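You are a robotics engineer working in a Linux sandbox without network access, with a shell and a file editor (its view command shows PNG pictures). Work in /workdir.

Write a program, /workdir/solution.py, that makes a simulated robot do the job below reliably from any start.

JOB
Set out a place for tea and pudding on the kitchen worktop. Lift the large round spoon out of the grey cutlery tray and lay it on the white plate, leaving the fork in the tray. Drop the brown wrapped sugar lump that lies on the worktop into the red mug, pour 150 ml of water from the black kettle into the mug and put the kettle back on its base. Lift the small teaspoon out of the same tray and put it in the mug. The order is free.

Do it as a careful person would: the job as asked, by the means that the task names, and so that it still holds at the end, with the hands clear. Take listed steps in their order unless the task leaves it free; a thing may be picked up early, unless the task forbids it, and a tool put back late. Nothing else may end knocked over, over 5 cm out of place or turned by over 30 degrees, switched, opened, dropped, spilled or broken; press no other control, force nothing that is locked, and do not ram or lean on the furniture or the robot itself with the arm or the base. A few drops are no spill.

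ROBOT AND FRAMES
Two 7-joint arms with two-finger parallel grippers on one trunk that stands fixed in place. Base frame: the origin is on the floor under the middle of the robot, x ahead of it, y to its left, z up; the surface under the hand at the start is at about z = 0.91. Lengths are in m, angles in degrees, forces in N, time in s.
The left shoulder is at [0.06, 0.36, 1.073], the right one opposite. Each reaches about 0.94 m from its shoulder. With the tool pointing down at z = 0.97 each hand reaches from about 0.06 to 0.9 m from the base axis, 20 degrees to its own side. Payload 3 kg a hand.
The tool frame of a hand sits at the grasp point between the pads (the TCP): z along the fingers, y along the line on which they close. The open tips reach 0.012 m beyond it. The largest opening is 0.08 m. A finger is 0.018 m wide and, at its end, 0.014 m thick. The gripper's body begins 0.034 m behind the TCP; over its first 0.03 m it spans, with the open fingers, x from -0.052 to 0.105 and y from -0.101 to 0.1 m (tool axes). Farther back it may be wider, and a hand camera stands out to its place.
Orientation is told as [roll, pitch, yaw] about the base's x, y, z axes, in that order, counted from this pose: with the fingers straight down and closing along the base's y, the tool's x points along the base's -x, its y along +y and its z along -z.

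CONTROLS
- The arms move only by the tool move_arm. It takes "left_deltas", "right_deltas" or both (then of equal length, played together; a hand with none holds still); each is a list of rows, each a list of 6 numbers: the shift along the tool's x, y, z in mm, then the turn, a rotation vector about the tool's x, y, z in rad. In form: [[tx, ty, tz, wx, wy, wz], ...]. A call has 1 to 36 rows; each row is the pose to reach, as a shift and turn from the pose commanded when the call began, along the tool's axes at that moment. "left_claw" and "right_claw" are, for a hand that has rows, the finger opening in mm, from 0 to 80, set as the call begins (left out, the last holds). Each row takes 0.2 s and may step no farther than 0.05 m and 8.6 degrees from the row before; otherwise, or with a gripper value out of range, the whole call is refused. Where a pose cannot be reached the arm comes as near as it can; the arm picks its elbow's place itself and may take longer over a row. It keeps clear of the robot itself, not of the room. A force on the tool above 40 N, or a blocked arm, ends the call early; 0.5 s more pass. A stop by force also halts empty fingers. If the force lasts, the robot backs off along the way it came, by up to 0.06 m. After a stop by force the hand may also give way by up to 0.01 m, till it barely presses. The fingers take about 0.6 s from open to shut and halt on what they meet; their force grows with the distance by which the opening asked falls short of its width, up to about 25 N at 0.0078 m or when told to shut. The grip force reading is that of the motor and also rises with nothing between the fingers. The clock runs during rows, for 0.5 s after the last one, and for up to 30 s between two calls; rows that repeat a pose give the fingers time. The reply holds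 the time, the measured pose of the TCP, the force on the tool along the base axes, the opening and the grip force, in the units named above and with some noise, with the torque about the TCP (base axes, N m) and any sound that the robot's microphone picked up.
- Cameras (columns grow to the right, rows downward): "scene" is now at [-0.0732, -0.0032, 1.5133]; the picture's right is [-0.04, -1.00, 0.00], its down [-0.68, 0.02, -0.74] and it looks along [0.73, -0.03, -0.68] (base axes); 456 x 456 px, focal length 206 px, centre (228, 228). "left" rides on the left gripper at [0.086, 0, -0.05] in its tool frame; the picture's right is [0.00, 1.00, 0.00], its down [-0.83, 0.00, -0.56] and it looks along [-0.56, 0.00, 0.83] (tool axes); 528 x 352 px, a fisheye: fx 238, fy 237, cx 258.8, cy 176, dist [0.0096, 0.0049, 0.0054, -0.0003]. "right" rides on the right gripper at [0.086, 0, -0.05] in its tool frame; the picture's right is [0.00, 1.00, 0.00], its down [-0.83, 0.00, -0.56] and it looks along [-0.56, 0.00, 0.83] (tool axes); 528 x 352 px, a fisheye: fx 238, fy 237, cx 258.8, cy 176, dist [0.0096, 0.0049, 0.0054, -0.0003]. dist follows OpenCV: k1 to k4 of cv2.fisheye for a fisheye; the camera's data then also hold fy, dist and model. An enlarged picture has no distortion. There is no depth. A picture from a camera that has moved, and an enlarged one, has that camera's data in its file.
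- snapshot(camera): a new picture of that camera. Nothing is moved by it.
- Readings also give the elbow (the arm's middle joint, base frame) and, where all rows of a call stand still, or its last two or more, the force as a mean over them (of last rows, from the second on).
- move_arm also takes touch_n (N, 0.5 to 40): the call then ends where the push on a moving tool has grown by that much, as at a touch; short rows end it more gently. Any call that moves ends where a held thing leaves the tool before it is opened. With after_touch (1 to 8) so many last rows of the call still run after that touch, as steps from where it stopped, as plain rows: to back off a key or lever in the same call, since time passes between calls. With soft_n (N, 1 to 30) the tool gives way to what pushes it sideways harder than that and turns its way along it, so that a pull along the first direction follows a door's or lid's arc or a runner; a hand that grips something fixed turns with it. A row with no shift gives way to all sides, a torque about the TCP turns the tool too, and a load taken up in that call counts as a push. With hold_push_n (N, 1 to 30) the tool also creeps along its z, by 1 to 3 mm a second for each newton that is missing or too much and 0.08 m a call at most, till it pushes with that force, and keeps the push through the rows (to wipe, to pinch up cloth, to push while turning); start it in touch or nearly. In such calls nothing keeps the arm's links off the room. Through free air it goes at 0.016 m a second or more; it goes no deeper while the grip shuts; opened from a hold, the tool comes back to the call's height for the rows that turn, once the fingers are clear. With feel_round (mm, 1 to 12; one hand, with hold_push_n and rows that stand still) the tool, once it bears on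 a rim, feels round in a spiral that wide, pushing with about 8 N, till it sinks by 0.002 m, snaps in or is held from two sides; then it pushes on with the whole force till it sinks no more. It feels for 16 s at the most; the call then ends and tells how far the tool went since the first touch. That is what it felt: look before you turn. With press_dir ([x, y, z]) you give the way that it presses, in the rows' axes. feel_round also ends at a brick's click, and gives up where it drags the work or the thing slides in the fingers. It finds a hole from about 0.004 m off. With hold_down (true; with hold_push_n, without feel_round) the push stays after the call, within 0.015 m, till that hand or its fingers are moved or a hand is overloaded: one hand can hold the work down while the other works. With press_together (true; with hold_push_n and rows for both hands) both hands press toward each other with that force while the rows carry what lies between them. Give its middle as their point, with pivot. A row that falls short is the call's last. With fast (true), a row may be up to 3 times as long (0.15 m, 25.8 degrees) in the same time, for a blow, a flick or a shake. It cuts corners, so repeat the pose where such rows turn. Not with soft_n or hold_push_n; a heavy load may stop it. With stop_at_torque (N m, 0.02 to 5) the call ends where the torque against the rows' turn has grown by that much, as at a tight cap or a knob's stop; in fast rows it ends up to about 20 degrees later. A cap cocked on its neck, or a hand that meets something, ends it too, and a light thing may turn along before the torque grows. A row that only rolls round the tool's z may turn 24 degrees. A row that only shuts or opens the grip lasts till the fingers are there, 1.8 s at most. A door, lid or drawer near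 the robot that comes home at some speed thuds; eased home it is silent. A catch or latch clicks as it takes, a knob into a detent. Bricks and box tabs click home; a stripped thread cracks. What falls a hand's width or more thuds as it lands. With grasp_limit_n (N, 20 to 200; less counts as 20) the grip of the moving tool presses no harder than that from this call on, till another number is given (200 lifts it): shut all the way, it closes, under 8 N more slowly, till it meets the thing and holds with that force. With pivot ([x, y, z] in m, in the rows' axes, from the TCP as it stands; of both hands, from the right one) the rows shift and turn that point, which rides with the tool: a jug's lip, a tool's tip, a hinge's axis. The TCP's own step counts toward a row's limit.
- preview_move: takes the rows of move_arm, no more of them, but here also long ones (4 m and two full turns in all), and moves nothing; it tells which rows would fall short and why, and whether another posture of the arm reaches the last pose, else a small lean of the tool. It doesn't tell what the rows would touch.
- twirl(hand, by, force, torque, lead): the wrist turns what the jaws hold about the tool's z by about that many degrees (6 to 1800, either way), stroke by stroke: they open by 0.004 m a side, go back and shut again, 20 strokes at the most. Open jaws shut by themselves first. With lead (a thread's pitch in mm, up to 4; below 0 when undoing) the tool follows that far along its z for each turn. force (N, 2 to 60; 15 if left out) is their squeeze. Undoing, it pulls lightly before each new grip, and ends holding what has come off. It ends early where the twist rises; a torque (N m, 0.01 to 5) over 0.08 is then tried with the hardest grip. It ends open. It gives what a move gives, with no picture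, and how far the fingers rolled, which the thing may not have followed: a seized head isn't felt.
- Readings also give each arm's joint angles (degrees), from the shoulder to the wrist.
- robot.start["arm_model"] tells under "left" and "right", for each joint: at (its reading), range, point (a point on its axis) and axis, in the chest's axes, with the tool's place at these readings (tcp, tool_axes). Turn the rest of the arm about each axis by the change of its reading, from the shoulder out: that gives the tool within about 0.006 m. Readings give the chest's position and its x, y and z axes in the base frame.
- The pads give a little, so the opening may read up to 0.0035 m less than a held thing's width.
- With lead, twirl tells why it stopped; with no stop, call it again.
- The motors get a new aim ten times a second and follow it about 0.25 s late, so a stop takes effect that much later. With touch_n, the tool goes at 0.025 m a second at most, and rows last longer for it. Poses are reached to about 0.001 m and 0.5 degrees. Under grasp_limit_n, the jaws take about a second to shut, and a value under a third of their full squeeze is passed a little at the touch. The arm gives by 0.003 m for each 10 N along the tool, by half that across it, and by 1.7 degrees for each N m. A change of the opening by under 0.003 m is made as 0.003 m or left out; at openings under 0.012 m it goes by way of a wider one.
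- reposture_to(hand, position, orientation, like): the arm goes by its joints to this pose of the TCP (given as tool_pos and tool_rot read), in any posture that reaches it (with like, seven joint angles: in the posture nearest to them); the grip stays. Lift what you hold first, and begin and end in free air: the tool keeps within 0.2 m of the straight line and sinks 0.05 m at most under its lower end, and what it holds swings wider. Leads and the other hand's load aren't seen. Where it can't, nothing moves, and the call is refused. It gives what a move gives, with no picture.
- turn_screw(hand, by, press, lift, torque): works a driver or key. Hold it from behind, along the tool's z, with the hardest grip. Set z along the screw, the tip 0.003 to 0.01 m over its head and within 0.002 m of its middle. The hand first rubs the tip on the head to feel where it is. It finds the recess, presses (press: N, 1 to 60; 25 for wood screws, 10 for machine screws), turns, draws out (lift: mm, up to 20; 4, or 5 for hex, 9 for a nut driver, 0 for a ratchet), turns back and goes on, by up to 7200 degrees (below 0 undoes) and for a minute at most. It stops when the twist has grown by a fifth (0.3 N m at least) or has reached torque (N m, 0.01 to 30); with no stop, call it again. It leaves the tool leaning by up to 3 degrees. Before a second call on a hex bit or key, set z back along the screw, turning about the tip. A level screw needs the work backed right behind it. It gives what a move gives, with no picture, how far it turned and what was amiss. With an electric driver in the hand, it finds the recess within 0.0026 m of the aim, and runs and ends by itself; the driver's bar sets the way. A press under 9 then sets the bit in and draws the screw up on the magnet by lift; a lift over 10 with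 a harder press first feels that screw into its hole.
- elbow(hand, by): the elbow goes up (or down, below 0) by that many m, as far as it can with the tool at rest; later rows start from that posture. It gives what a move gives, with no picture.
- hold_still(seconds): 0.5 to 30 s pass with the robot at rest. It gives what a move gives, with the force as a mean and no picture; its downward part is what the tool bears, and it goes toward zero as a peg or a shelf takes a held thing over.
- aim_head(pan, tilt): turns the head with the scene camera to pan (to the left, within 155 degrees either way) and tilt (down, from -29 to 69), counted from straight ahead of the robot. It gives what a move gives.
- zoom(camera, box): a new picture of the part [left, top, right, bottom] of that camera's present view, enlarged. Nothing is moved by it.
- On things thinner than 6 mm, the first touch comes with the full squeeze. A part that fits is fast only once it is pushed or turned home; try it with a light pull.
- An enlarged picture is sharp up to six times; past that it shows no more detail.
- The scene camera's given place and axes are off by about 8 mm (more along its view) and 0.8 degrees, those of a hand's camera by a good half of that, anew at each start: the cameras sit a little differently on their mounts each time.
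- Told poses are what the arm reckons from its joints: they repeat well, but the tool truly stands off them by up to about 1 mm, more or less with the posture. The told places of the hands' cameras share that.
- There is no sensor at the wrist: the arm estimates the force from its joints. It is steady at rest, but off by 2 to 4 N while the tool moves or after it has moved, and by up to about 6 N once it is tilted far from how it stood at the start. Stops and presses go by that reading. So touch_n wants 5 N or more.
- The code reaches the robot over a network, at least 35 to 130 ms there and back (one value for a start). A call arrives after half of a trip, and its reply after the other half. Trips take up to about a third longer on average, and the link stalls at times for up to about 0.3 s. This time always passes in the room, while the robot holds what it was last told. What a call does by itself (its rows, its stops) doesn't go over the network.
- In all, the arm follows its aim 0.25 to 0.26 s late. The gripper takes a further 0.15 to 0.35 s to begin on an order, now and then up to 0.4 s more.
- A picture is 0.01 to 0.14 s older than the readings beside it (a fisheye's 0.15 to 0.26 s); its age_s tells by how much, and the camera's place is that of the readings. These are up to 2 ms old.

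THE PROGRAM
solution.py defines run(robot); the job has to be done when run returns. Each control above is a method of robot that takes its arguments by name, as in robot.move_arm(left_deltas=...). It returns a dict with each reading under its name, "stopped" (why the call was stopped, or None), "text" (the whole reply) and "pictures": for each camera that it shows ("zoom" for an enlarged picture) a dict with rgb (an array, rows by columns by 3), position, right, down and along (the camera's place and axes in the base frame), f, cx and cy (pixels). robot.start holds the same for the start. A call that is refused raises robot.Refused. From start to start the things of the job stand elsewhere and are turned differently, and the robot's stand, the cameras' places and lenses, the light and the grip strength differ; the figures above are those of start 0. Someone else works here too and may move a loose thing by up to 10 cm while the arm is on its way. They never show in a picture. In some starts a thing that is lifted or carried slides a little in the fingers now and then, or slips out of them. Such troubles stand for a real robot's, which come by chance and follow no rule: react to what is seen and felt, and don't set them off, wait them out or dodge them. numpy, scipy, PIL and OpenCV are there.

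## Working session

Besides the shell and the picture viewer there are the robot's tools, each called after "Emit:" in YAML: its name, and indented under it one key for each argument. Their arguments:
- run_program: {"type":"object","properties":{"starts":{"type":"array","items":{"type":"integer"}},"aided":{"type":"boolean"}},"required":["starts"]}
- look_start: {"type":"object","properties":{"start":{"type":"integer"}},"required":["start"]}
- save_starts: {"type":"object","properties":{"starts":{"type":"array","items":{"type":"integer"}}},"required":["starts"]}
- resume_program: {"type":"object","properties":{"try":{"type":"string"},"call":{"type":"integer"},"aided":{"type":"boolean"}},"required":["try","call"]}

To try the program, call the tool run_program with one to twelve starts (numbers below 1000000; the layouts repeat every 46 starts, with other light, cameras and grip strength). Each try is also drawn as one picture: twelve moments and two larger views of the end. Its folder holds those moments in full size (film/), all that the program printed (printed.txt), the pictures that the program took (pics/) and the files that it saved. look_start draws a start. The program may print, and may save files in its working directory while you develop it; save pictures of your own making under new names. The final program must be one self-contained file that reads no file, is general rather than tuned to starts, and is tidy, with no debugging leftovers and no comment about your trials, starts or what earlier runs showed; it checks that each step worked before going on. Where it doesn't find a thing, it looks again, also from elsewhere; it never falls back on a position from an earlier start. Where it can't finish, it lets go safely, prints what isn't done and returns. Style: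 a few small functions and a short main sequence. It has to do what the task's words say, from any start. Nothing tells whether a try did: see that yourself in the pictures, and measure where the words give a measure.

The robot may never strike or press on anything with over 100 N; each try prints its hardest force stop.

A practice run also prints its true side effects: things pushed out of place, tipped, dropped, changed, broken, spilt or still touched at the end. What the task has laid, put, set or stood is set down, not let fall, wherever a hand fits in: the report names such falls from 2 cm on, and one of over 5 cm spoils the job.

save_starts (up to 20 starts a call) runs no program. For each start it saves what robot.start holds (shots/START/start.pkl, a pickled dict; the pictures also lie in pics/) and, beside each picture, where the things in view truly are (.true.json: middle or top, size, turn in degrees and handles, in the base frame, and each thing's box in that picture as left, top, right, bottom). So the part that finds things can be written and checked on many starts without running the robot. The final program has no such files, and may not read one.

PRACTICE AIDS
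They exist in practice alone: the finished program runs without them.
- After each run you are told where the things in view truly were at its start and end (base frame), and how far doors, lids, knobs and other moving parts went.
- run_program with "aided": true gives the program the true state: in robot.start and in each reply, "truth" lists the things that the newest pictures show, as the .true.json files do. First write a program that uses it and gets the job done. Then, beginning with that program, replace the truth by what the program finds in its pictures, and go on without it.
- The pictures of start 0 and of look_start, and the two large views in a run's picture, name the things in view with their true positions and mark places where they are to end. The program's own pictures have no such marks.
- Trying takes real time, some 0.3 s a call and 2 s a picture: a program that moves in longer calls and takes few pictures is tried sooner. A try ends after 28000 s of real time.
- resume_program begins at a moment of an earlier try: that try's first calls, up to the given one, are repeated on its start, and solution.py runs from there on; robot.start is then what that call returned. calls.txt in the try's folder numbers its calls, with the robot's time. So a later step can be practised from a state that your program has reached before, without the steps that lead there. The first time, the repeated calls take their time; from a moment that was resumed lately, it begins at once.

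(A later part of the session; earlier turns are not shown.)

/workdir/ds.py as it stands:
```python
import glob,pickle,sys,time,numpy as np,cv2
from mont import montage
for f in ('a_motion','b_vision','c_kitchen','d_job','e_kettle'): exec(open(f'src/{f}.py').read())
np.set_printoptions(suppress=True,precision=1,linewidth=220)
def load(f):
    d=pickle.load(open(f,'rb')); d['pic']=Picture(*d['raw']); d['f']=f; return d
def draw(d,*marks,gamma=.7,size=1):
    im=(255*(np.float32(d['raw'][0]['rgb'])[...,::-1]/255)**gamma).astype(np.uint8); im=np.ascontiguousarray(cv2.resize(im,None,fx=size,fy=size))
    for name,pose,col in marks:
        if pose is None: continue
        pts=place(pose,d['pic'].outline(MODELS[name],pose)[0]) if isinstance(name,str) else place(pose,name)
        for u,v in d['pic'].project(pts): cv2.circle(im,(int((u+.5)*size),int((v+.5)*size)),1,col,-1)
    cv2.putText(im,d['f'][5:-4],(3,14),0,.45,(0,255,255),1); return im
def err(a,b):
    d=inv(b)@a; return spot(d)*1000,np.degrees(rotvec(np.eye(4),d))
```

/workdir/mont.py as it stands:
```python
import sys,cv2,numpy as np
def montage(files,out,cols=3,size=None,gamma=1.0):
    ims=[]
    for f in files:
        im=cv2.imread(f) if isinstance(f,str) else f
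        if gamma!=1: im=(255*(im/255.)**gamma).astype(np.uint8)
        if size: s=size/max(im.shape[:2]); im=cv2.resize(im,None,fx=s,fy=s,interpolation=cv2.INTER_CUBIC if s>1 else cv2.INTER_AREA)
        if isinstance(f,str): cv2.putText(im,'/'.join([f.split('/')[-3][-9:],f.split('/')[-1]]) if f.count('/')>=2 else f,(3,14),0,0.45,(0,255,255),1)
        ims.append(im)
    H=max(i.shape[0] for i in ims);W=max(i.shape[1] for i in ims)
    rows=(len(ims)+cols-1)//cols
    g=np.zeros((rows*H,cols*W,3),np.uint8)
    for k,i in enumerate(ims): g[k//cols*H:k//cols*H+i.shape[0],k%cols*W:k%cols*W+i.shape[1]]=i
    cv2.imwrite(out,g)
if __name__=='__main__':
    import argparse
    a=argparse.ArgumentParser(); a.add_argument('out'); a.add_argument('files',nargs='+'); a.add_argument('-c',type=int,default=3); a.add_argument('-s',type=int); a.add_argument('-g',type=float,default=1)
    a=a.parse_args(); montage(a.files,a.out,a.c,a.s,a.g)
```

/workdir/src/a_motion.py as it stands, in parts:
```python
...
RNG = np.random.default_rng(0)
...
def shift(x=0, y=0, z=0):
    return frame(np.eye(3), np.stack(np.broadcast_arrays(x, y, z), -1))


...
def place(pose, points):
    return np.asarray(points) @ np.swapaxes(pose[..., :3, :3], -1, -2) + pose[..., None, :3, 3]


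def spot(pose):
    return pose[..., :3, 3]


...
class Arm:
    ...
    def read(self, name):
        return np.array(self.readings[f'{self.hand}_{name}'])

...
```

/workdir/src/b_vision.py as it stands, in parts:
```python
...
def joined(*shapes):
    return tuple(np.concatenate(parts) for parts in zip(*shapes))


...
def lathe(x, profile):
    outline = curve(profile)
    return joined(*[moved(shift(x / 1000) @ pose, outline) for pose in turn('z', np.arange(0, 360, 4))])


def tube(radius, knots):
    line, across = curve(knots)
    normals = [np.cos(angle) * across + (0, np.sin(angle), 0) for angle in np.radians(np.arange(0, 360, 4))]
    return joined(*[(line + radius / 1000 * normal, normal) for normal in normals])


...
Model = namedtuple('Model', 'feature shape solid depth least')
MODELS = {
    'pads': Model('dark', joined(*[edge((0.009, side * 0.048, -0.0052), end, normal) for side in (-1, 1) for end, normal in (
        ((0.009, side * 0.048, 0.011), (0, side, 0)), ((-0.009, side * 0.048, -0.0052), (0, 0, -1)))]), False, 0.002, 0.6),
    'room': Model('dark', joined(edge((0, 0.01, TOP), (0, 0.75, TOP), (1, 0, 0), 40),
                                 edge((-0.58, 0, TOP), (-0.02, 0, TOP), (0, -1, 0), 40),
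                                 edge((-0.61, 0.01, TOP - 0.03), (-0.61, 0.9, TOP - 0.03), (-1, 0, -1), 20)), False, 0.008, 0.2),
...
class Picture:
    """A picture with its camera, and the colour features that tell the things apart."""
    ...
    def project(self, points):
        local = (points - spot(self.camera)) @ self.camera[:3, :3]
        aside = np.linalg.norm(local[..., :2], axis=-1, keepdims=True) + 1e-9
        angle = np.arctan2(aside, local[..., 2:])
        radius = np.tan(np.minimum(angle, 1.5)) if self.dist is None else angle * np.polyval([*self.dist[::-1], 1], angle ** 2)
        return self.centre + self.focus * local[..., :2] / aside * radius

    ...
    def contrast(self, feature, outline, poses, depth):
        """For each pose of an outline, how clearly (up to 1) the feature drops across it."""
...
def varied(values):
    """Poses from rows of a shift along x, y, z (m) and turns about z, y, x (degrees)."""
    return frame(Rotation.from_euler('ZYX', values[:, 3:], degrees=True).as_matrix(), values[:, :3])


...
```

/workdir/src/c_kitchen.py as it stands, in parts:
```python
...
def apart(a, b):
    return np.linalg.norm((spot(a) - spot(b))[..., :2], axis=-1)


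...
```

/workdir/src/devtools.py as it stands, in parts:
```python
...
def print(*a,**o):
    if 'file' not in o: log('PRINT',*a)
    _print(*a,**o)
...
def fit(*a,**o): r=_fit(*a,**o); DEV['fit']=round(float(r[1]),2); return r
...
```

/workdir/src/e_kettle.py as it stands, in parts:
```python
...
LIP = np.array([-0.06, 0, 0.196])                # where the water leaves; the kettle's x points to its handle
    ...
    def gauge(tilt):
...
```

View /workdir/mine/m.png

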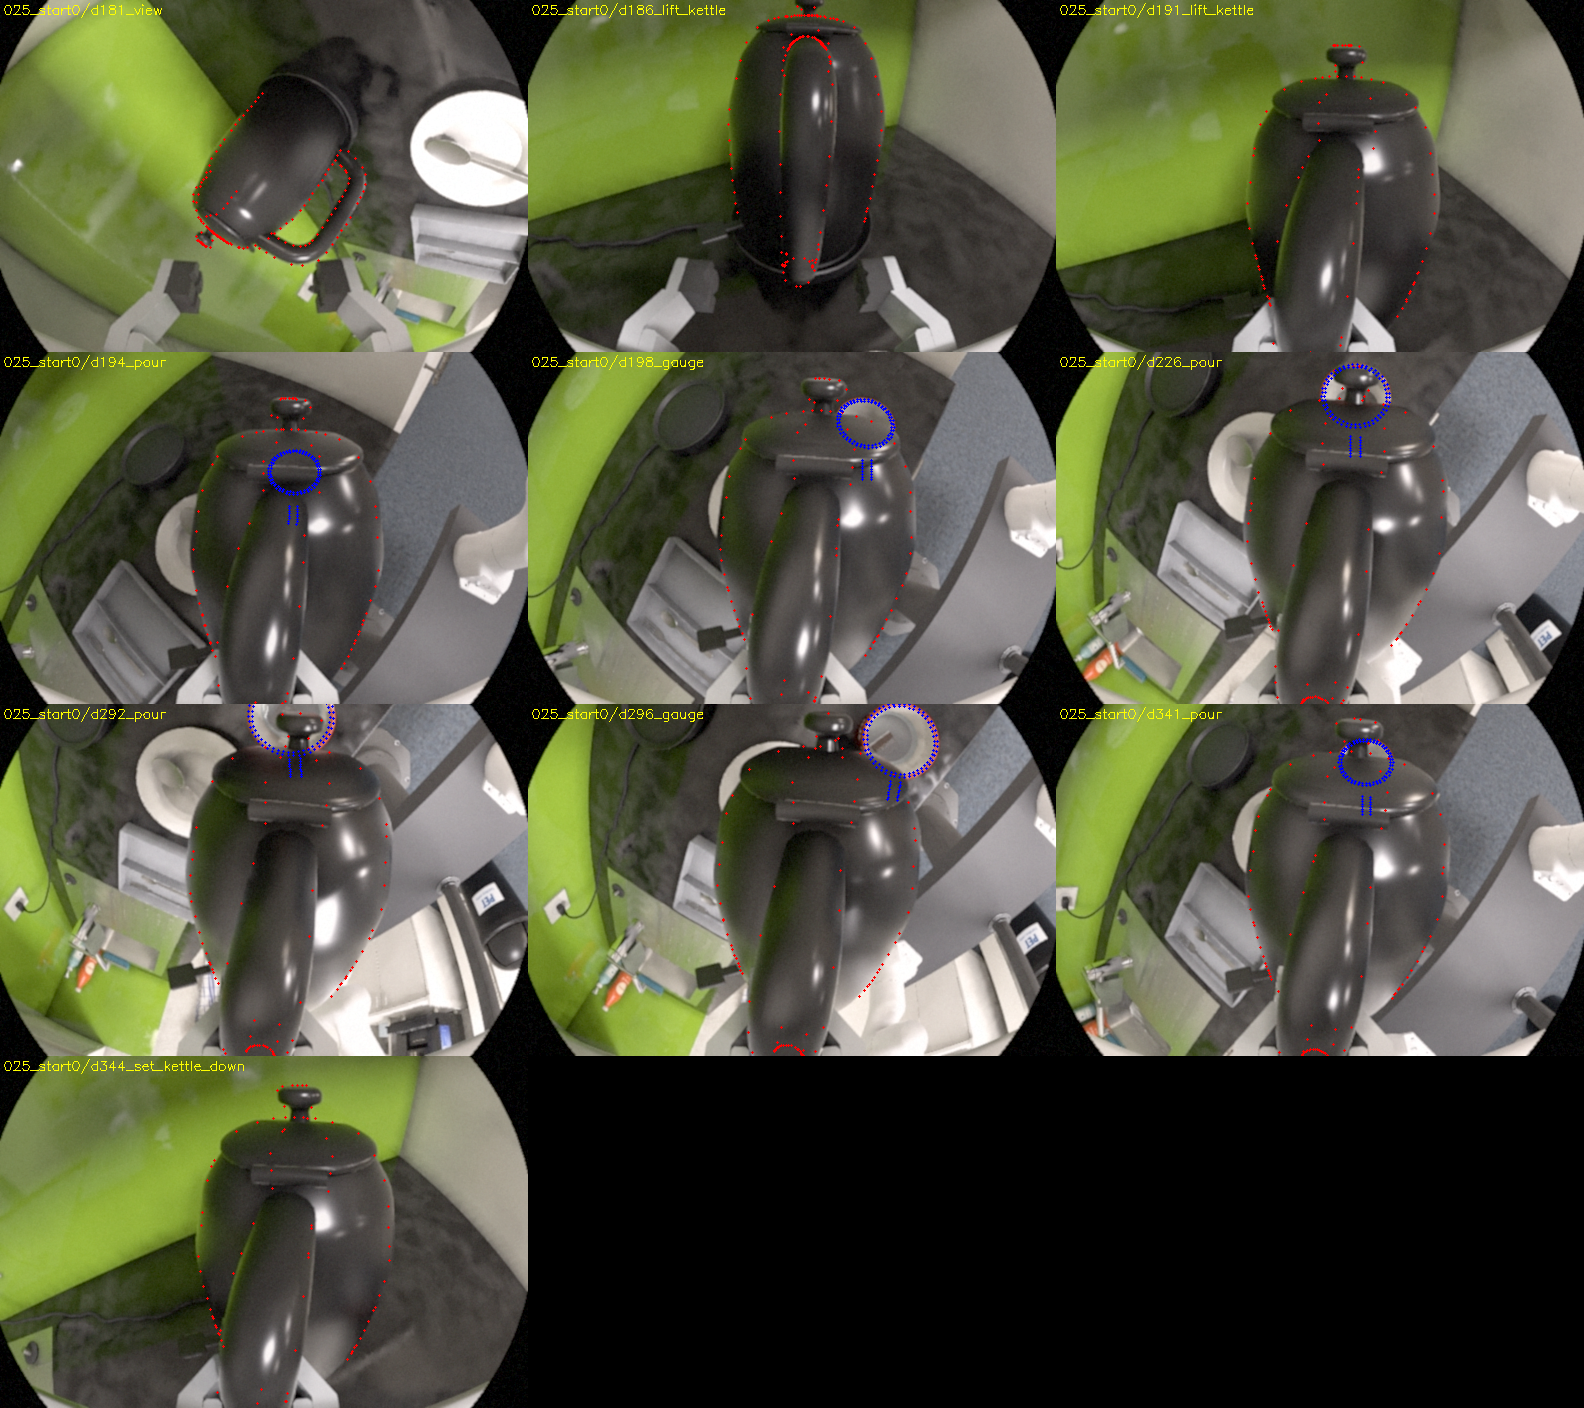

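```bash
cd /workdir; grep -v survey runs/025_start3/log.txt | grep -v "new grasp\|in hand" | cut -c1-170 | sed -n 1,90p; python3 - <<'E'
exec(open('/workdir/ds.py').read())
for run,h in (('025_start0','right'),('025_start3','left')):
  last=None
  for f in sorted(glob.glob(f'runs/{run}/d*.pkl')):
    if any(w in f for w in ('lift','pour','gauge','set_k')):
        d=pickle.load(open(f,'rb')); k=d['true']['kettle']; 
        if k is None or 'kettle switch' not in d['seen']: continue
        r=inv(k)@d['tools'][h]; v=np.r_[spot(r)*1000,np.degrees([np.arctan2(r[1,2],-r[0,2]),np.arcsin(r[2,2]),np.arcsin(r[2,1])])]
        if last is None or np.abs(v-last).max()>1.5: print(f[-20:],v,'tilt %.0f'%np.degrees(np.arccos(k[2,2])),'lip in tool',place(inv(r),[LIP])[0]*1000); last=v
ims=[draw(load(f),gamma=1) for run in ('025_start0','025_start3') for f in sorted(glob.glob(f'runs/{run}/d*gauge.pkl'))[1::2]]
montage(ims,'mine/m.png',3,456)
E
```

```text
[20 38] sees mug True [0.43] err [-0.5  1.5  0. ] rot [ 0.  0. -1.]
[34 66] sees mug True [0.43] err [-0.2  1.3  0. ] rot [ 0.   0.  -0.6]
[34 66] choose take right 1.387 [161.73, -24.85, 0.3, -0.01, 0.03] 3s
[38 75] sees mug True [0.42] err [0.5 3.1 0. ] rot [ 0.   0.  -4.3]
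[41 79] sees mug True [0.3] err [-0.2  3.6  0. ] rot [0.  0.  6.5]
[42 85] touch False short by [-0.4  0.5 -0.5] z 0.994
[43 87] grip right 0.0059
[46 95] touch True short by [-0.1  0.5  3.3] z 0.996
[50 100] sees mug True [0.44] err [1.9 1.5 0. ] rot [ 0.   0.  -1.7]
[50 100] === DONE move_mug real 46s
[63 129] sees mug True [0.54] err [0.1 1.6 0. ] rot [0.  0.  0.3]
[66 133] sees sugar True [0.78] err [1.7 0.2 0. ] rot [ 0.   0.  -2.2]
[66 133] choose take right 1.488 [178.23, -11.41, -0.0, 98.22, 6.96, -0.05, 0.04, 0.03] 3s
[70 141] sees sugar True [0.67] err [3.5 1.  0. ] rot [0. 0. 0.]
[73 144] sees sugar True [0.72] err [-1.5  0.1  0. ] rot [ 0.  0. -1.]
[74 150] touch False short by [ 0.1 -0.4 -0.1] z 0.924
[75 152] grip right 0.0211
[78 157] sees mug True [0.49] err [-0.3 -0.   0. ] rot [ 0.   0.  14.6]
[80 160] MOVED wrapped sugar lump [0.545, -0.006, 1.016] [0.545, -0.006, 0.922] -54.0 -55.0 tool at 0.102
[84 167] === DONE drop_sugar real 41s
[95 190] sees plate True [0.9] err [-0.4 -1.3  0. ] rot [  -0.    -0.  -130.8]
[98 193] sees spoon True [0.94, 0.92, 0.83] err [-0.6 -0.4  1.1] rot [0.  0.  0.7]
[98 193] choose take left 1.367 [-1.0, -0.4, -15.05, 0.01, -0.01, 0.01] 3s
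[102 202] sees spoon True [0.82, 0.82, 0.77] err [-1.5 -1.5  3.4] rot [0.  0.  0.6]
[105 206] sees spoon True [0.81, 0.78, 0.68] err [ 3.  -1.   0.8] rot [0.  0.  0.5]
[107 214] touch True short by [ 0.6 -0.9  7.6] z 0.927
[108 216] grip left 0.009
[111 221] sees plate True [0.72] err [-1.5 -1.2  0. ] rot [ 0.   0.  67.1]
[114 227] touch True short by [0.5 0.  9.7] z 0.944
[118 232] sees plate True [0.91] err [-1.8 -0.8  0. ] rot [ 0.   0.  48.7]
[118 232] sees spoon True [0.68, 0.78, 0.74] err [ 6.9 -0.5 -4.9] rot [0.  0.  0.1]
[118 232] === DONE lay_spoon real 46s
[136 264] kettle 0.39 err [1.4 0.  0. ] rot [ 0.   0.  -0.6] z 0.926 base [0.86, 0.065, 0.921] true [860.2  64.7 925.9]
[139 276] sees mug True [0.54] err [0.3 1.5 0. ] rot [ 0.  0. -0.]
[139 276] choose lift_kettle left 1.498 [146.73, -34.01, 168.34, -1.0, -0.05, 0.09, 0.05] 7s
[139 276] choose stroke right 1.212 [-87.13, 56.45, 44.01, 15.52, -0.54] 3s
[147 298] grip right 0.0246
[150 307] choose stroke left 1.554 [-47.51, 44.36, -3.62, -1.66, -1.0] 3s
[163 336] grip left 0.023
[179 363] kettle 0.35 err [ 0.1  2.  -2.5] rot [ 0.   0.  -7.4] z 0.923 base [0.86, 0.065, 0.921] true [860.7  65.4 926. ]
[179 363] choose lift_kettle left 1.475 [-37.0, 162.19, 0.01, 0.0, 0.08, 0.05] 4s
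[192 400] grip left 0.0
[202 420] sees mug False [0.26] 
[212 432] tilt 56.5 lost -4.08
[218 442] tilt 59.0 lost 1.02
[224 452] tilt 61.5 lost 9.18
[230 462] tilt 63.694 lost 0.0
[236 471] tilt 65.888 lost -2.04
[242 480] tilt 68.082 lost 2.04
[248 489] tilt 70.276 lost 1.02
[254 498] tilt 72.47 lost 1.02
[260 508] tilt 74.664 lost 2.04
[266 517] tilt 76.858 lost 0.0
[272 528] tilt 79.052 lost 18.36
[278 537] tilt 80.634 lost 40.8
[282 543] sees mug False [0.27] 
[286 547] GAUGE 91.12 None
[292 556] tilt 80.615 lost 10.2
[298 565] tilt 81.257 lost 9.18
[302 571] sees mug False [0.28] 
[306 575] GAUGE 116.96 None
[312 583] tilt 80.807 lost -2.04
[318 593] tilt 81.358 lost 19.38
[322 600] sees mug True [0.3] err [-2.1 -0.7  0. ] rot [ 0.  0. 39.]
[326 604] GAUGE 142.8 None
[332 612] tilt 80.758 lost 0.0
[338 622] tilt 81.158 lost 3.06
[342 628] sees mug False [0.29] 
[346 632] GAUGE 146.88 None
[357 653] STOP move_arm stopped in row 9 (left hand): the arm was blocked (hand on something outside); the commanded pose is now the measured one
[357 653] DEVIATES move_arm left from [  42.2   21.2  -29.7   92.7  -63.9   15.3 -116. ] want [  26.6   24.6   -9.5   81.6  -29.2   29.3 -159.1] got [  27.2   24.1  -10.2
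[357 656] PRINT pour_water: stopped in row 9 (left hand): the arm was blocked (hand on something outside); the commanded pose is now the measured one
[358 656] DEVIATES move_arm left from [  27.2   24.1  -10.2   83.3  -31.6   27.6 -156.2] want [  27.2   24.2  -10.2   83.1  -31.6   27.6 -156.2] got [  27.3   24.2  -10.4
[359 658] DEVIATES move_arm left from [  27.3   24.2  -10.4   83.3  -32.1   27.4 -155.9] want [  29.6   16.5  -10.6   89.9  -34.4   29.4 -154.2] got [  29.3   16.4  -10.3
[361 662] MOVED spoon [0.621, 0.166, 0.933] [0.621, 0.188, 0.937] -58.0 -64.0 tool at 0.147
[361 662] MOVED side plate [0.632, 0.149, 0.921] [0.634, 0.148, 0.932] 86.0 89.0 tool at 0.144
[361 662] MOVED kettle base [0.86, 0.065, 0.921] [0.864, 0.065, 0.921] -78.0 -80.0 tool at 0.314
[362 665] MOVED spoon [0.621, 0.188, 0.937] [0.604, 0.193, 0.93] -64.0 -69.0 tool at 0.329
[362 665] MOVED side plate [0.634, 0.148, 0.932] [0.63, 0.147, 0.921] 89.0 87.0 tool at 0.365
[362 665] MOVED teaspoon [0.6, 0.414, 0.917] [0.585, 0.435, 0.917] 0.0 5.0 tool at 0.294
[362 665] MOVED spoon tray [0.6, 0.379, 0.925] [0.583, 0.411, 0.925] 90.0 98.0 tool at 0.283
[362 665] MOVED fork [0.6, 0.464, 0.917] [0.583, 0.483, 0.917] 0.0 3.0 tool at 0.308
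[367 670] MOVED fork [0.583, 0.483, 0.917] [0.579, 0.48, 0.917] 3.0 4.0 tool at 0.377
[373 687] PRINT pour_water: the kettle is not seen
[374 687] DEVIATES move_arm left from [ 13.3 -23.4   3.7 120.4 -26.2  63.1  61.1] want [ 72.9  67.5 -92.9  79.7  74.   44.7 119. ] got [ 10.2 -14.1   6.4 114.5 -19.5  53.
[375 699] DEVIATES move_arm left from [ 10.2 -14.1   6.4 114.5 -19.5  53.4  91.5] want [ 10.2 -14.1   6.4 114.6 -19.5  53.3  91.6] got [ 10.2 -14.1   6.4 114.5 -19.5  53.
[376 700] DEVIATES move_arm left from [ 10.2 -14.1   6.4 114.5 -19.5  53.4  91.5] want [ 11.  -17.3   7.3 111.5 -18.3  59.9  90.8] got [ 10.6 -16.6   7.1 113.3 -18.7  56.
[388 723] PRINT pour_water: the kettle is not seen
[390 736] PRINT not done: pour_water
[401 758] sees mug True [0.52] err [2.1 0.8 0. ] rot [0.  0.  1.2]
d186_lift_kettle.pkl [162.3  -6.  125.   -4.6  -2.9   0.1] tilt 0 lip in tool [ 82.1  23.9 217.3]
d191_lift_kettle.pkl [ 93.3  -3.2 158.2 -10.7   0.   -1.9] tilt 4 lip in tool [ 38.7  30.4 150.1]
tart0/d198_gauge.pkl [ 93.5  -3.7 158.3 -11.3  -6.9  -1.5] tilt 44 lip in tool [ 56.3  32.2 144.2]
start0/d214_pour.pkl [ 93.6  -3.9 159.2 -12.1  -8.4  -1.9] tilt 53 lip in tool [ 59.5  34.1 142.4]
start0/d220_pour.pkl [ 93.5  -4.  159.1 -11.4 -10.9  -1.1] tilt 63 lip in tool [ 65.3  32.9 140. ]
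start0/d274_pour.pkl [ 93.5  -3.8 158.9 -10.8 -12.7  -0.9] tilt 82 lip in tool [ 69.5  31.4 138.3]
start0/d341_pour.pkl [ 93.5  -3.7 158.7 -12.  -11.   -0.9] tilt 47 lip in tool [ 65.8  34.4 139.5]
_set_kettle_down.pkl [ 93.4  -4.5 159.9 -13.4  -6.1  -3.3] tilt 14 lip in tool [ 54.   36.9 143.5]
d190_lift_kettle.pkl [158.3  10.7 123.6 -29.7  -3.1  -0.1] tilt 0 lip in tool [ 82.9  98.7 190.7]
d195_lift_kettle.pkl [ 98.6 -10.9 154.6 -41.    2.7   1.4] tilt 6 lip in tool [ 33.2 113.  114.5]
tart3/d202_gauge.pkl [ 99.3 -11.4 155.1 -41.    1.3  -1.6] tilt 45 lip in tool [ 41.5 111.9 113.7]
start3/d212_pour.pkl [ 97.5  -9.4 159.9 -35.   -3.3  -5. ] tilt 44 lip in tool [ 51.6  93.9 121.3]
start3/d218_pour.pkl [ 97.4  -9.6 159.8 -32.9  -4.6  -5.4] tilt 49 lip in tool [ 54.8  88.7 123.7]
start3/d230_pour.pkl [ 98.1 -10.4 159.7 -35.1  -6.8  -4.8] tilt 66 lip in tool [ 58.8  94.8 118.2]
start3/d242_pour.pkl [ 98.4 -10.  158.6 -38.   -8.4  -4.3] tilt 73 lip in tool [ 62.3 100.9 111.9]
start3/d292_pour.pkl [ 98.4 -11.3 158.6 -38.7 -10.2  -4.2] tilt 94 lip in tool [ 65.4 103.2 108.1]
_set_kettle_down.pkl [ 97.5 -11.1 160.4 -40.7  -3.6  -2.3] tilt 18 lip in tool [ 46.8 109.4 109.7]
```

View /workdir/mine/m.png

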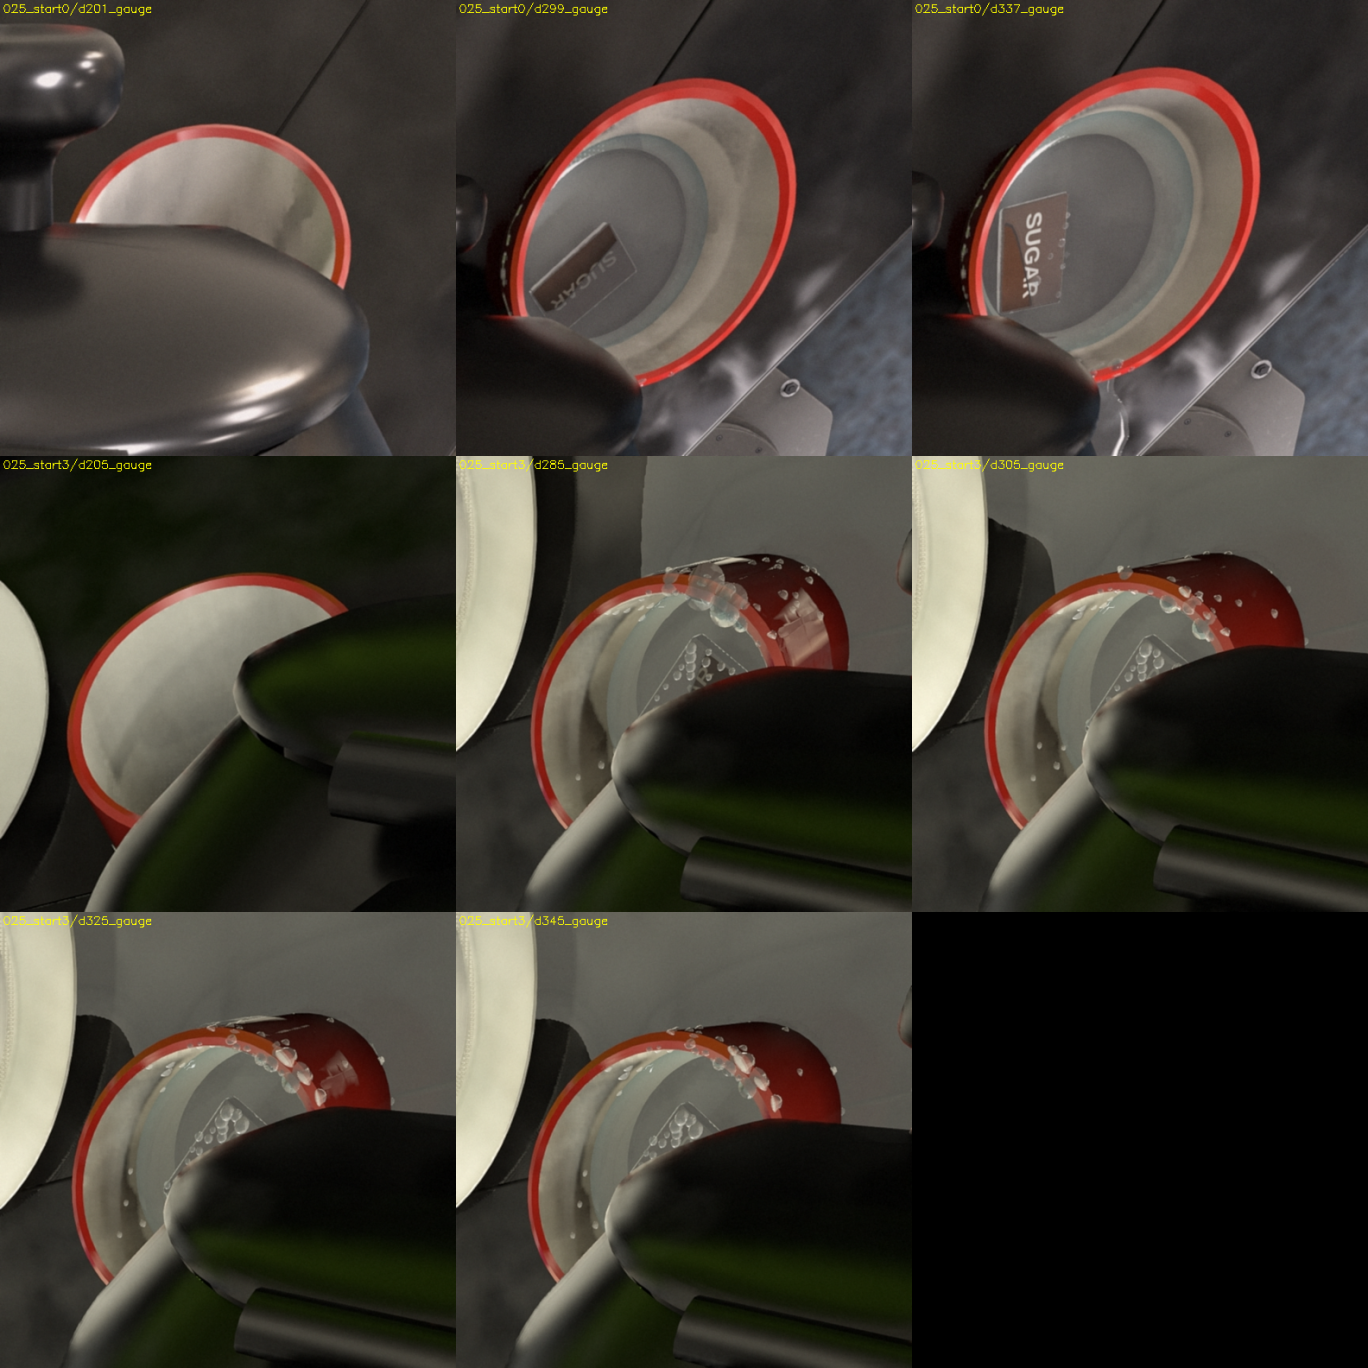

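```bash
cd /workdir; cat > e1.py <<'E'
exec(open('/workdir/ds.py').read())
def outline(self,model,pose):
    points,normals=model.shape
    if not model.solid: return points,normals
    rays=points-spot(inv(pose)@self.camera)
    g=np.flatnonzero(np.abs((rays*normals).sum(1))<0.035*np.linalg.norm(rays,axis=1))
    px=self.project(place(pose,points[g]))
    ok=((px>0)&(px<self.rgb.shape[1::-1])).all(1); g,px=g[ok],px[ok]
    g=g[np.unique(px//(np.ptp(px,axis=0).max()/70),axis=0,return_index=True)[1]]
    return points[g],normals[g]
Picture.outline=outline
D=[]
for run,h in (('025_start0','right'),('025_start3','left')):
  for f in sorted(glob.glob(f'runs/{run}/d*.pkl'))[::1]:
    if any(w in f for w in ('lift','pour','gauge','set_k')):
        d=load(f); d['h']=h
        if d['pic'].dist is not None and 'kettle switch' in d['seen'] and spot(inv(d['true']['kettle'])@d['tools'][h])[0]<.12: D.append(d)
D=D[::3]
if __name__=='__main__':
  for feat in ('dark','colour'):
   MODELS['kettle']=MODELS['kettle']._replace(feature=feat)
   for stages in ([((.002,.002,.004,10,10,10),.004),((.002,.002,.003,2,2,2),.0015)],[((.002,.002,.004,10,10,10),.002),((.002,.002,.003,2,2,2),.001)],[((.001,.001,.001,10,10,10),.003),((0,0,0,2,2,2),.001)]):
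    E=[]; t=time.time()
    for d in D:
        k=d['true']['kettle']; P=shift(*spot(inv(k)@d['tools'][d['h']]))
        pose=k@P@varied(RNG.uniform(-1,1,(1,6))*[.002,.002,.002,6,6,4])[0]@inv(P)
        for reach,depth in stages: pose,sc=fit([d['pic']],'kettle',pose,reach,P,depth,first=2000)
        e=err(pose,k); E.append([*e[0],*e[1],*(place(inv(k)@pose,[LIP])[0]-LIP)*1000,sc*100])
    E=np.array(E); print(feat,stages,len(E),'%.1fs'%((time.time()-t)/len(E))); print(' med',np.median(E,0),'\n max',np.abs(E-np.median(E,0)).max(0),'\n mad',np.median(np.abs(E-np.median(E,0)),0))
E
export OMP_NUM_THREADS=1 OPENBLAS_NUM_THREADS=1; python3 e1.py
```

```text
dark [((0.002, 0.002, 0.004, 10, 10, 10), 0.004), ((0.002, 0.002, 0.003, 2, 2, 2), 0.0015)] 19 2.1s
 med [-5.3  0.3 -0.6  0.1  1.2 -0.  -0.6  0.   0.6 28. ] 
 max [21.2 18.  13.2  9.4  9.5  3.1 12.3 16.8 16.9  8.8] 
 mad [2.1 2.4 0.9 0.6 0.8 0.7 1.5 1.5 1.  2.1]
dark [((0.002, 0.002, 0.004, 10, 10, 10), 0.002), ((0.002, 0.002, 0.003, 2, 2, 2), 0.001)] 19 1.8s
 med [-2.4 -0.7 -0.5 -0.5  0.8  0.2 -0.1  0.2  0.2 25.6] 
 max [29.2  7.7 18.7  1.8 11.   1.6  9.9  4.3 26.1  7.8] 
 mad [2.9 3.4 1.1 0.9 1.1 0.6 1.2 1.5 1.3 1.4]
dark [((0.001, 0.001, 0.001, 10, 10, 10), 0.003), ((0, 0, 0, 2, 2, 2), 0.001)] 19 1.9s
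 med [-1.   0.5 -0.   0.1  0.   0.3 -0.2 -0.3 -0.3 24. ] 
 max [23.2 24.3 18.6  6.8  9.6  4.  10.4 13.2 25.2  9.1] 
 mad [2.2 2.3 1.1 0.9 0.6 0.5 0.8 1.1 1.6 2. ]
colour [((0.002, 0.002, 0.004, 10, 10, 10), 0.004), ((0.002, 0.002, 0.003, 2, 2, 2), 0.0015)] 19 2.5s
 med [-0.1  0.1  1.  -0.1  0.7 -0.   0.9  0.5  1.9 48.8] 
 max [13.1 13.2  3.9  4.9  4.4  2.2  5.2  7.1  6.8  8.1] 
 mad [2.8 2.8 1.3 1.  1.1 0.7 2.3 1.4 2.6 0.9]
colour [((0.002, 0.002, 0.004, 10, 10, 10), 0.002), ((0.002, 0.002, 0.003, 2, 2, 2), 0.001)] 19 2.6s
 med [ 2.   1.2  0.6  0.2 -0.3  0.1  1.4  0.7  0.7 43.6] 
 max [12.3  5.3  3.9  2.   4.3  1.9  6.   4.9  7.5  8.4] 
 mad [2.3 1.6 0.8 0.5 0.8 0.4 2.  0.7 1.  0.7]
colour [((0.001, 0.001, 0.001, 10, 10, 10), 0.003), ((0, 0, 0, 2, 2, 2), 0.001)] 19 2.7s
 med [-1.9  1.1  0.8 -0.8  0.7 -1.1  0.4  2.4  1.1 41.5] 
 max [11.1 15.4  4.8  4.5  3.8  2.4  3.7  5.9  7.6  8.3] 
 mad [2.8 1.9 1.5 0.9 1.1 0.8 1.2 1.8 2.5 0.9]
```

```bash
cd /workdir; cat > e2.py <<'E'
exec(open('e1.py').read().split("D=[]")[0])
ims=[]
for f in ['025_start0/d191_lift_kettle','025_start0/d344_set_kettle_down','025_start3/d195_lift_kettle','025_start3/d352_set_kettle_down']:
    try: d=load(f'runs/{f}.pkl')
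    except Exception: d=load(sorted(glob.glob('runs/025_start3/*set_k*'))[0])
    im=draw(d,('kettle',d['true']['kettle'],(0,0,255)),size=2.6,gamma=.55); x=300 if 'start0' in f else 570; ims.append(im[:,x:x+800])
montage(ims,'mine/m.png',2)
E
python3 e2.py
```

```text
(no output)
```

View /workdir/mine/m.png

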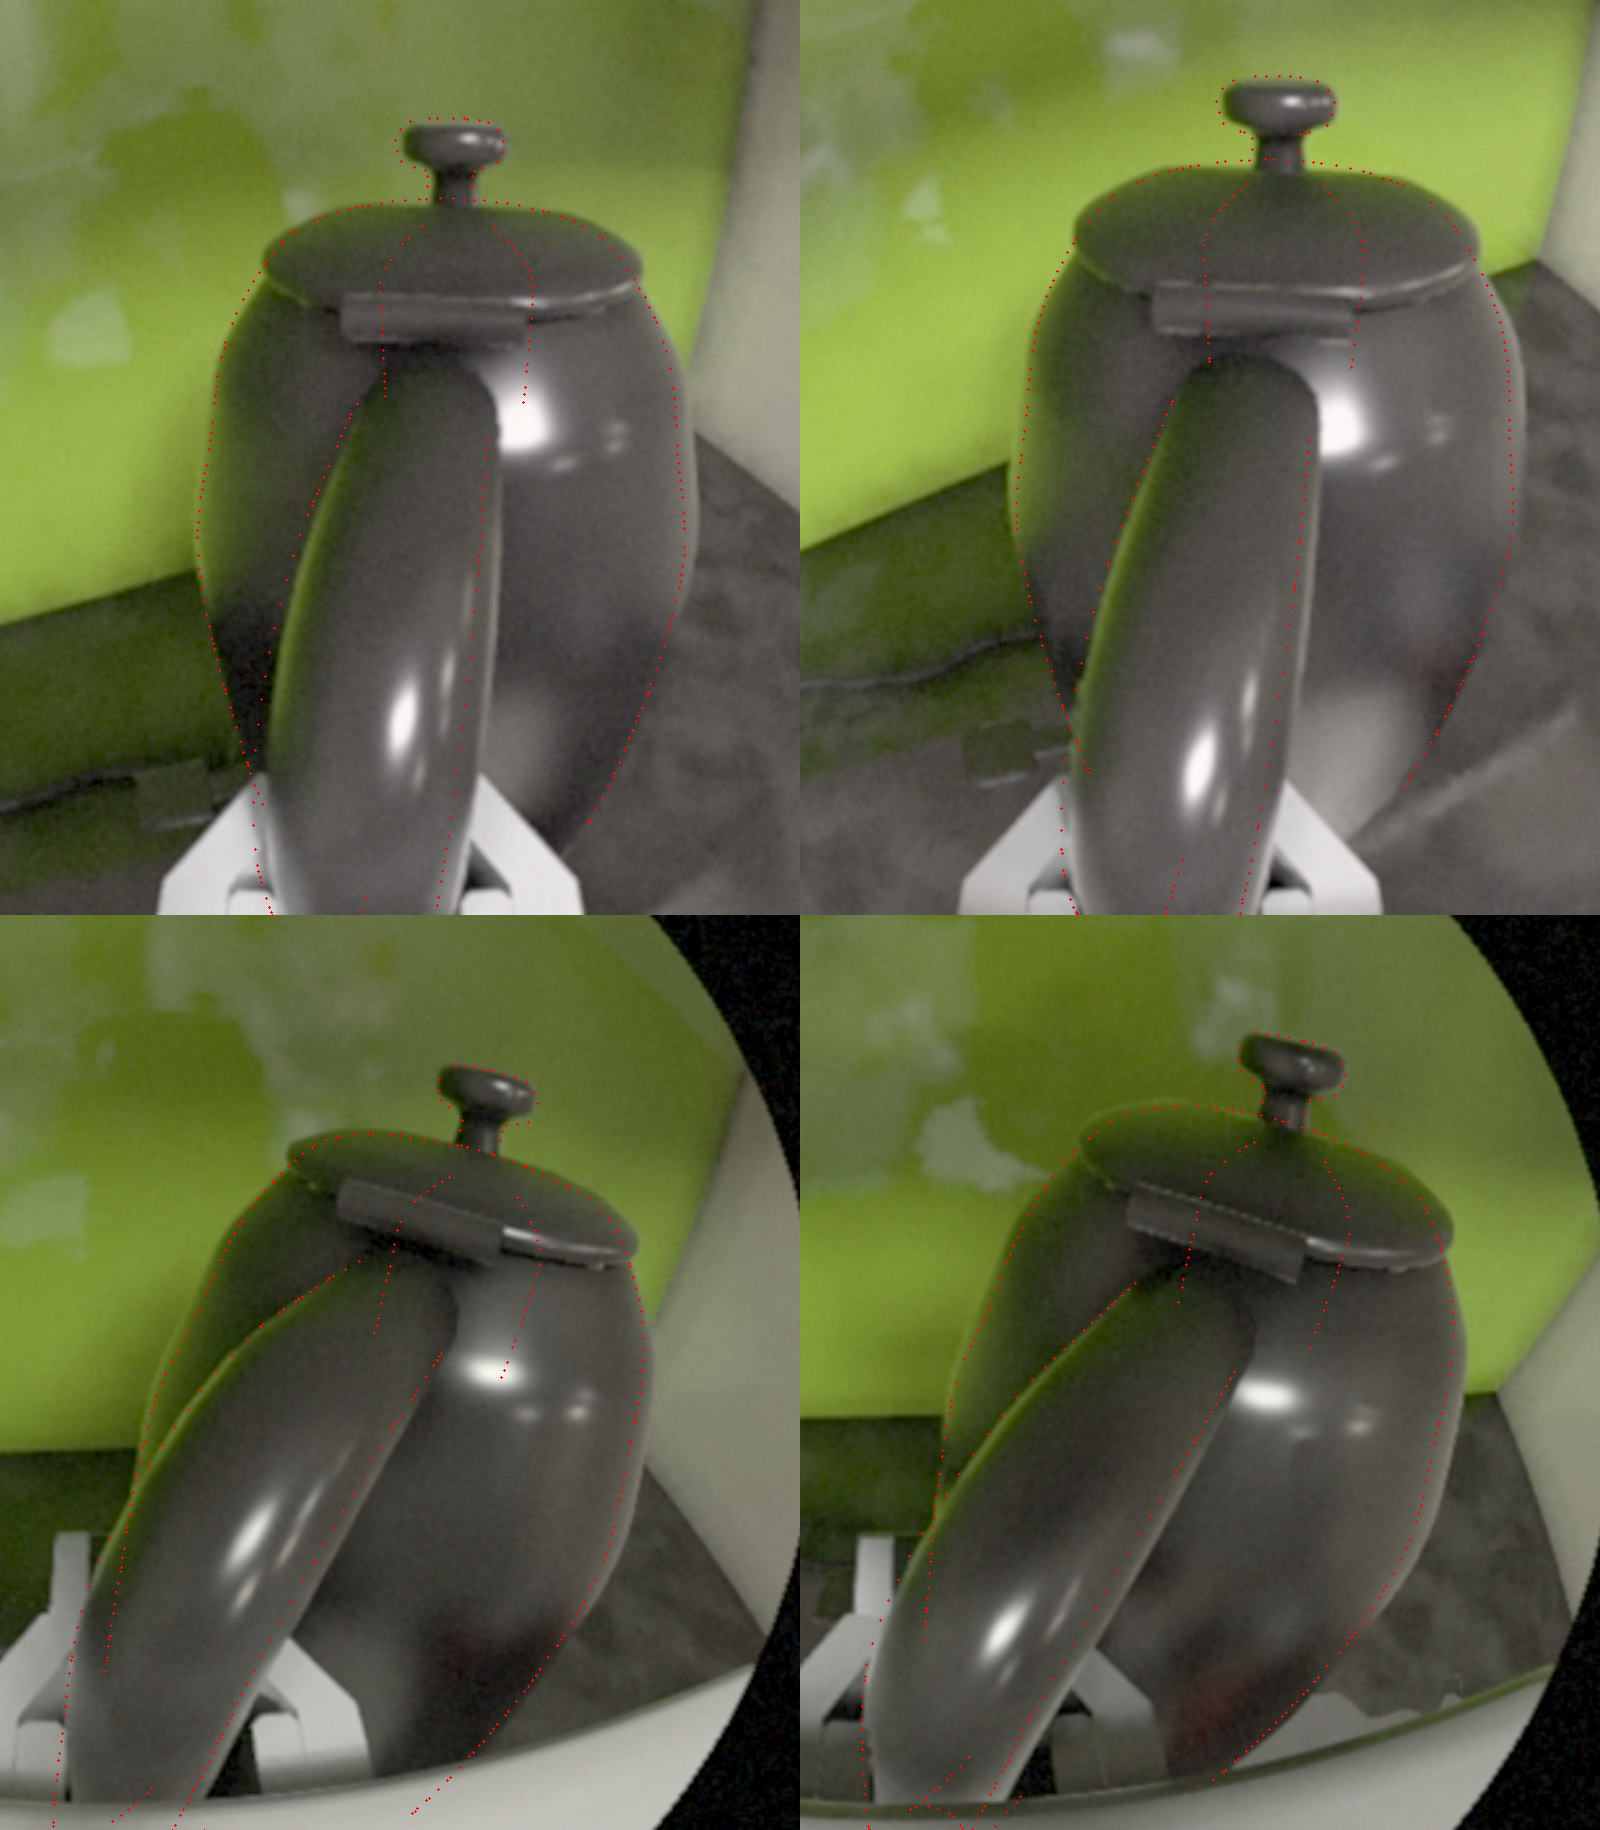

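```bash
cd /workdir; cat > e3.py <<'E'
exec(open('/workdir/ds.py').read())
def outline(self,model,pose):
    points,normals=model.shape
    if not model.solid: return points,normals
    rays=points-spot(inv(pose)@self.camera); far=np.linalg.norm(rays,axis=1)
    g=np.flatnonzero(np.abs((rays*normals).sum(1))<0.035*far)
    px=self.project(place(pose,points[g]))
    ok=((px>0)&(px<self.rgb.shape[1::-1])).all(1); g,px=g[ok],px[ok]
    g=g[np.unique(px//(np.ptp(px,axis=0).max()/NC),axis=0,return_index=True)[1]]
    return points[g],normals[g]*(far[g,None]/self.focus[0]*1000)
NC=70
Picture.outline=outline
def shape(v):
    b=v[:7]; l=v[7:14]; k=v[14:23]; h=v[23:]
    return joined(lathe(0,[(b[0],20),(b[1],75),(b[2],136),(b[3],166),(b[4],189),(b[5],b[6])]),
      lathe(0,[(l[0]-2,l[1]-2),(l[0],l[1]),(l[2],l[3]),(30,l[4]),(17,l[5]),(0,l[6])]),
      lathe(k[0],[(k[1],219),(k[1],k[2]),(k[3],k[4]),(k[5],k[6]),(8,k[7]),(0,k[8])]),
      tube(h[0],[(52,h[1]),(80,h[2]),(h[3],187),(h[4],173),(h[5],156),(h[6],90),(h[7],66.5),(102,h[8]),(80,h[9])]))
V=np.array([74.5,72.5,68,59,52,41,204, 42.5,207,39,210.5,214,216.5,218, -10.5,5.2,224,10.8,227,12,231.5,236.2,236.6, 10.8,193,193.5,98.3,109,111.7,116.7,114.3,52,40.5])
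def data(runs):
  D=[]
  for run in runs:
    for f in sorted(glob.glob(f'runs/{run}/d*.pkl')):
        d=pickle.load(open(f,'rb')); h=d.get('camera')
        if h=='scene' or 'kettle' not in d['seen'] or d['raw'][0].get('model')!='fisheye' or d['true']['kettle'] is None: continue
        k=d['true']['kettle']; d['h']=h; d['held']=spot(inv(k)@d['tools'][h])[0]<.12 and apart(k@shift(.095,0,.155),d['tools'][h])<.03
        if d['held'] and 'kettle switch' not in d['seen']: continue
        d['pic']=p=Picture(*d['raw']); d['f']=f; c=place(inv(p.camera)@k,[(0,0,.13)])[0]
        if d['held'] or (k[2,2]>.999 and c[2]>.93*np.linalg.norm(c) and c[2]<.4): D.append(d)
  return D
if __name__=='__main__':
  D=data(['025_start0','025_start3']); D=[d for d in D if not d['held']]+[d for d in D if d['held']][::3]; print(len(D),sum(d['held'] for d in D))
  M=lambda v:Model('colour',shape(v),True,.002,.3)
  NC=110
  for d in D: d['pose']=d['true']['kettle']
  for it in range(3):
    MODELS['kettle']=M(V)
    for d in D: d['pose'],sc=fit([d['pic']],'kettle',d['true']['kettle'],(.002,.002,.002,1,1,1) if d['held'] else (.003,.003,.003,1),shift(0,0,.16),.002)
    def score(v):
        m=M(v); return np.mean([d['pic'].contrast('colour',d['pic'].outline(m,d['pose']),d['pose'][None],.002)[0] for d in D])
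    for i in range(len(V)):
        steps=np.array([-1.2,-.6,0,.6,1.2]); s=[score(V+np.eye(len(V))[i]*x) for x in steps]
        w=np.exp((s-np.max(s))/.0007); V[i]+=(w@steps)/w.sum()
    print(score(V),V.round(1).tolist(),flush=True)
  np.save('mine/V.npy',V)
  for d in D: print(d['f'][-26:],*err(d['pose'],d['true']['kettle']))
E
export OMP_NUM_THREADS=1 OPENBLAS_NUM_THREADS=1; time python3 e3.py
```

```text
32 19
0.55321866 [74.3, 72.2, 68.5, 60.0, 52.1, 41.1, 203.9, 42.5, 207.0, 39.6, 210.5, 213.4, 216.0, 218.0, -10.0, 5.1, 223.9, 10.4, 227.4, 11.9, 231.4, 235.6, 236.5, 10.8, 193.3, 193.2, 98.3, 109.4, 111.8, 117.0, 114.5, 51.9, 40.2]
0.5600029 [74.4, 72.0, 68.6, 60.8, 52.3, 41.2, 203.5, 42.7, 207.5, 39.7, 210.5, 213.0, 215.6, 217.9, -10.0, 5.0, 223.9, 10.2, 227.7, 11.9, 231.1, 235.5, 236.1, 10.8, 193.5, 193.2, 98.2, 109.5, 111.9, 117.3, 114.7, 52.0, 40.1]
0.5636603 [74.3, 71.9, 68.5, 61.0, 52.3, 41.4, 203.4, 42.7, 207.8, 40.0, 210.3, 212.9, 215.2, 217.9, -10.0, 4.9, 223.9, 10.2, 227.7, 11.9, 231.2, 235.4, 236.2, 10.8, 193.7, 193.0, 98.3, 109.8, 112.0, 117.7, 114.7, 51.9, 39.9]
s/025_start0/d128_view.pkl [-0.7 -3.   1.2] [ 0.  0. -1.]
s/025_start0/d136_view.pkl [-1.2 -1.1 -1.9] [0.  0.  0.3]
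025_start0/d145_stroke.pkl [ 1.9  0.2 -1.1] [ 0.   0.  -0.9]
025_start0/d156_stroke.pkl [-1.2  0.9  1.4] [ 0.   0.  -0.7]
s/025_start0/d172_view.pkl [ 2.9  0.8 -0.7] [ 0.   0.  -0.3]
s/025_start0/d181_view.pkl [ 0.3 -3.  -2. ] [ 0.   0.  -0.9]
tart0/d186_lift_kettle.pkl [-3.   3.  -0.9] [ 0.   0.  -0.4]
s/025_start3/d127_view.pkl [ 3.  -1.6  1.3] [ 0.   0.  -0.6]
s/025_start3/d136_view.pkl [-1.6 -0.8 -2.4] [0. 0. 0.]
025_start3/d145_stroke.pkl [ 1.  -0.3  1.3] [ 0.   0.  -0.4]
025_start3/d161_stroke.pkl [2.1 2.9 2.9] [ 0.  0. -0.]
s/025_start3/d170_view.pkl [1.3 2.  2.5] [ 0.   0.  -0.9]
s/025_start3/d179_view.pkl [ 0.5 -3.  -2.2] [0. 0. 1.]
tart0/d191_lift_kettle.pkl [1.8 0.1 0.3] [-0.4 -0.9  0.5]
s/025_start0/d208_pour.pkl [-0.1 -1.   1.2] [-0.4 -0.2  0.5]
s/025_start0/d226_pour.pkl [-0.7  0.8  0.7] [ 0.1 -0.4  0.5]
s/025_start0/d244_pour.pkl [-0.4  1.1  1. ] [ 0.1 -0.5  0.3]
s/025_start0/d262_pour.pkl [-0.8 -0.   2. ] [-0.3  0.1 -0.2]
s/025_start0/d280_pour.pkl [-0.5 -0.2  1.6] [-0.5 -0.  -0.6]
/025_start0/d296_gauge.pkl [-0.  -1.8  1.6] [-0.9 -0.1 -0.4]
s/025_start0/d318_pour.pkl [ 0.5 -0.9  1.6] [-0.6 -0.3 -0.4]
/025_start0/d334_gauge.pkl [-1.7 -0.4  1.8] [-0.2  0.9  0.1]
0/d347_set_kettle_down.pkl [-0.9 -0.  -0.7] [-0.6 -0.  -0.7]
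s/025_start3/d198_pour.pkl [-1.9  3.1  1.9] [0.6 0.9 0. ]
s/025_start3/d218_pour.pkl [3.3 0.2 0.9] [-0.4 -0.5  0.3]
s/025_start3/d236_pour.pkl [ 4.6  0.6 -0.4] [-0.3 -1.   0.1]
s/025_start3/d254_pour.pkl [3.6 0.8 0.1] [ 0.  -0.6  0.5]
s/025_start3/d272_pour.pkl [4.5 0.5 0.5] [ 0.  -1.   0.2]
s/025_start3/d292_pour.pkl [3.6 1.1 0.5] [ 0.3 -0.6  0.3]
s/025_start3/d312_pour.pkl [1.7 1.6 0.3] [ 0.5 -0.   0.4]
s/025_start3/d332_pour.pkl [4.4 1.1 0.6] [ 0.2 -0.9 -0.1]
s/025_start3/d349_pour.pkl [3.7 0.4 0.7] [-0.  -0.6  0.6]
real	2m9.059s
user	2m8.576s
sys	0m3.464s
```

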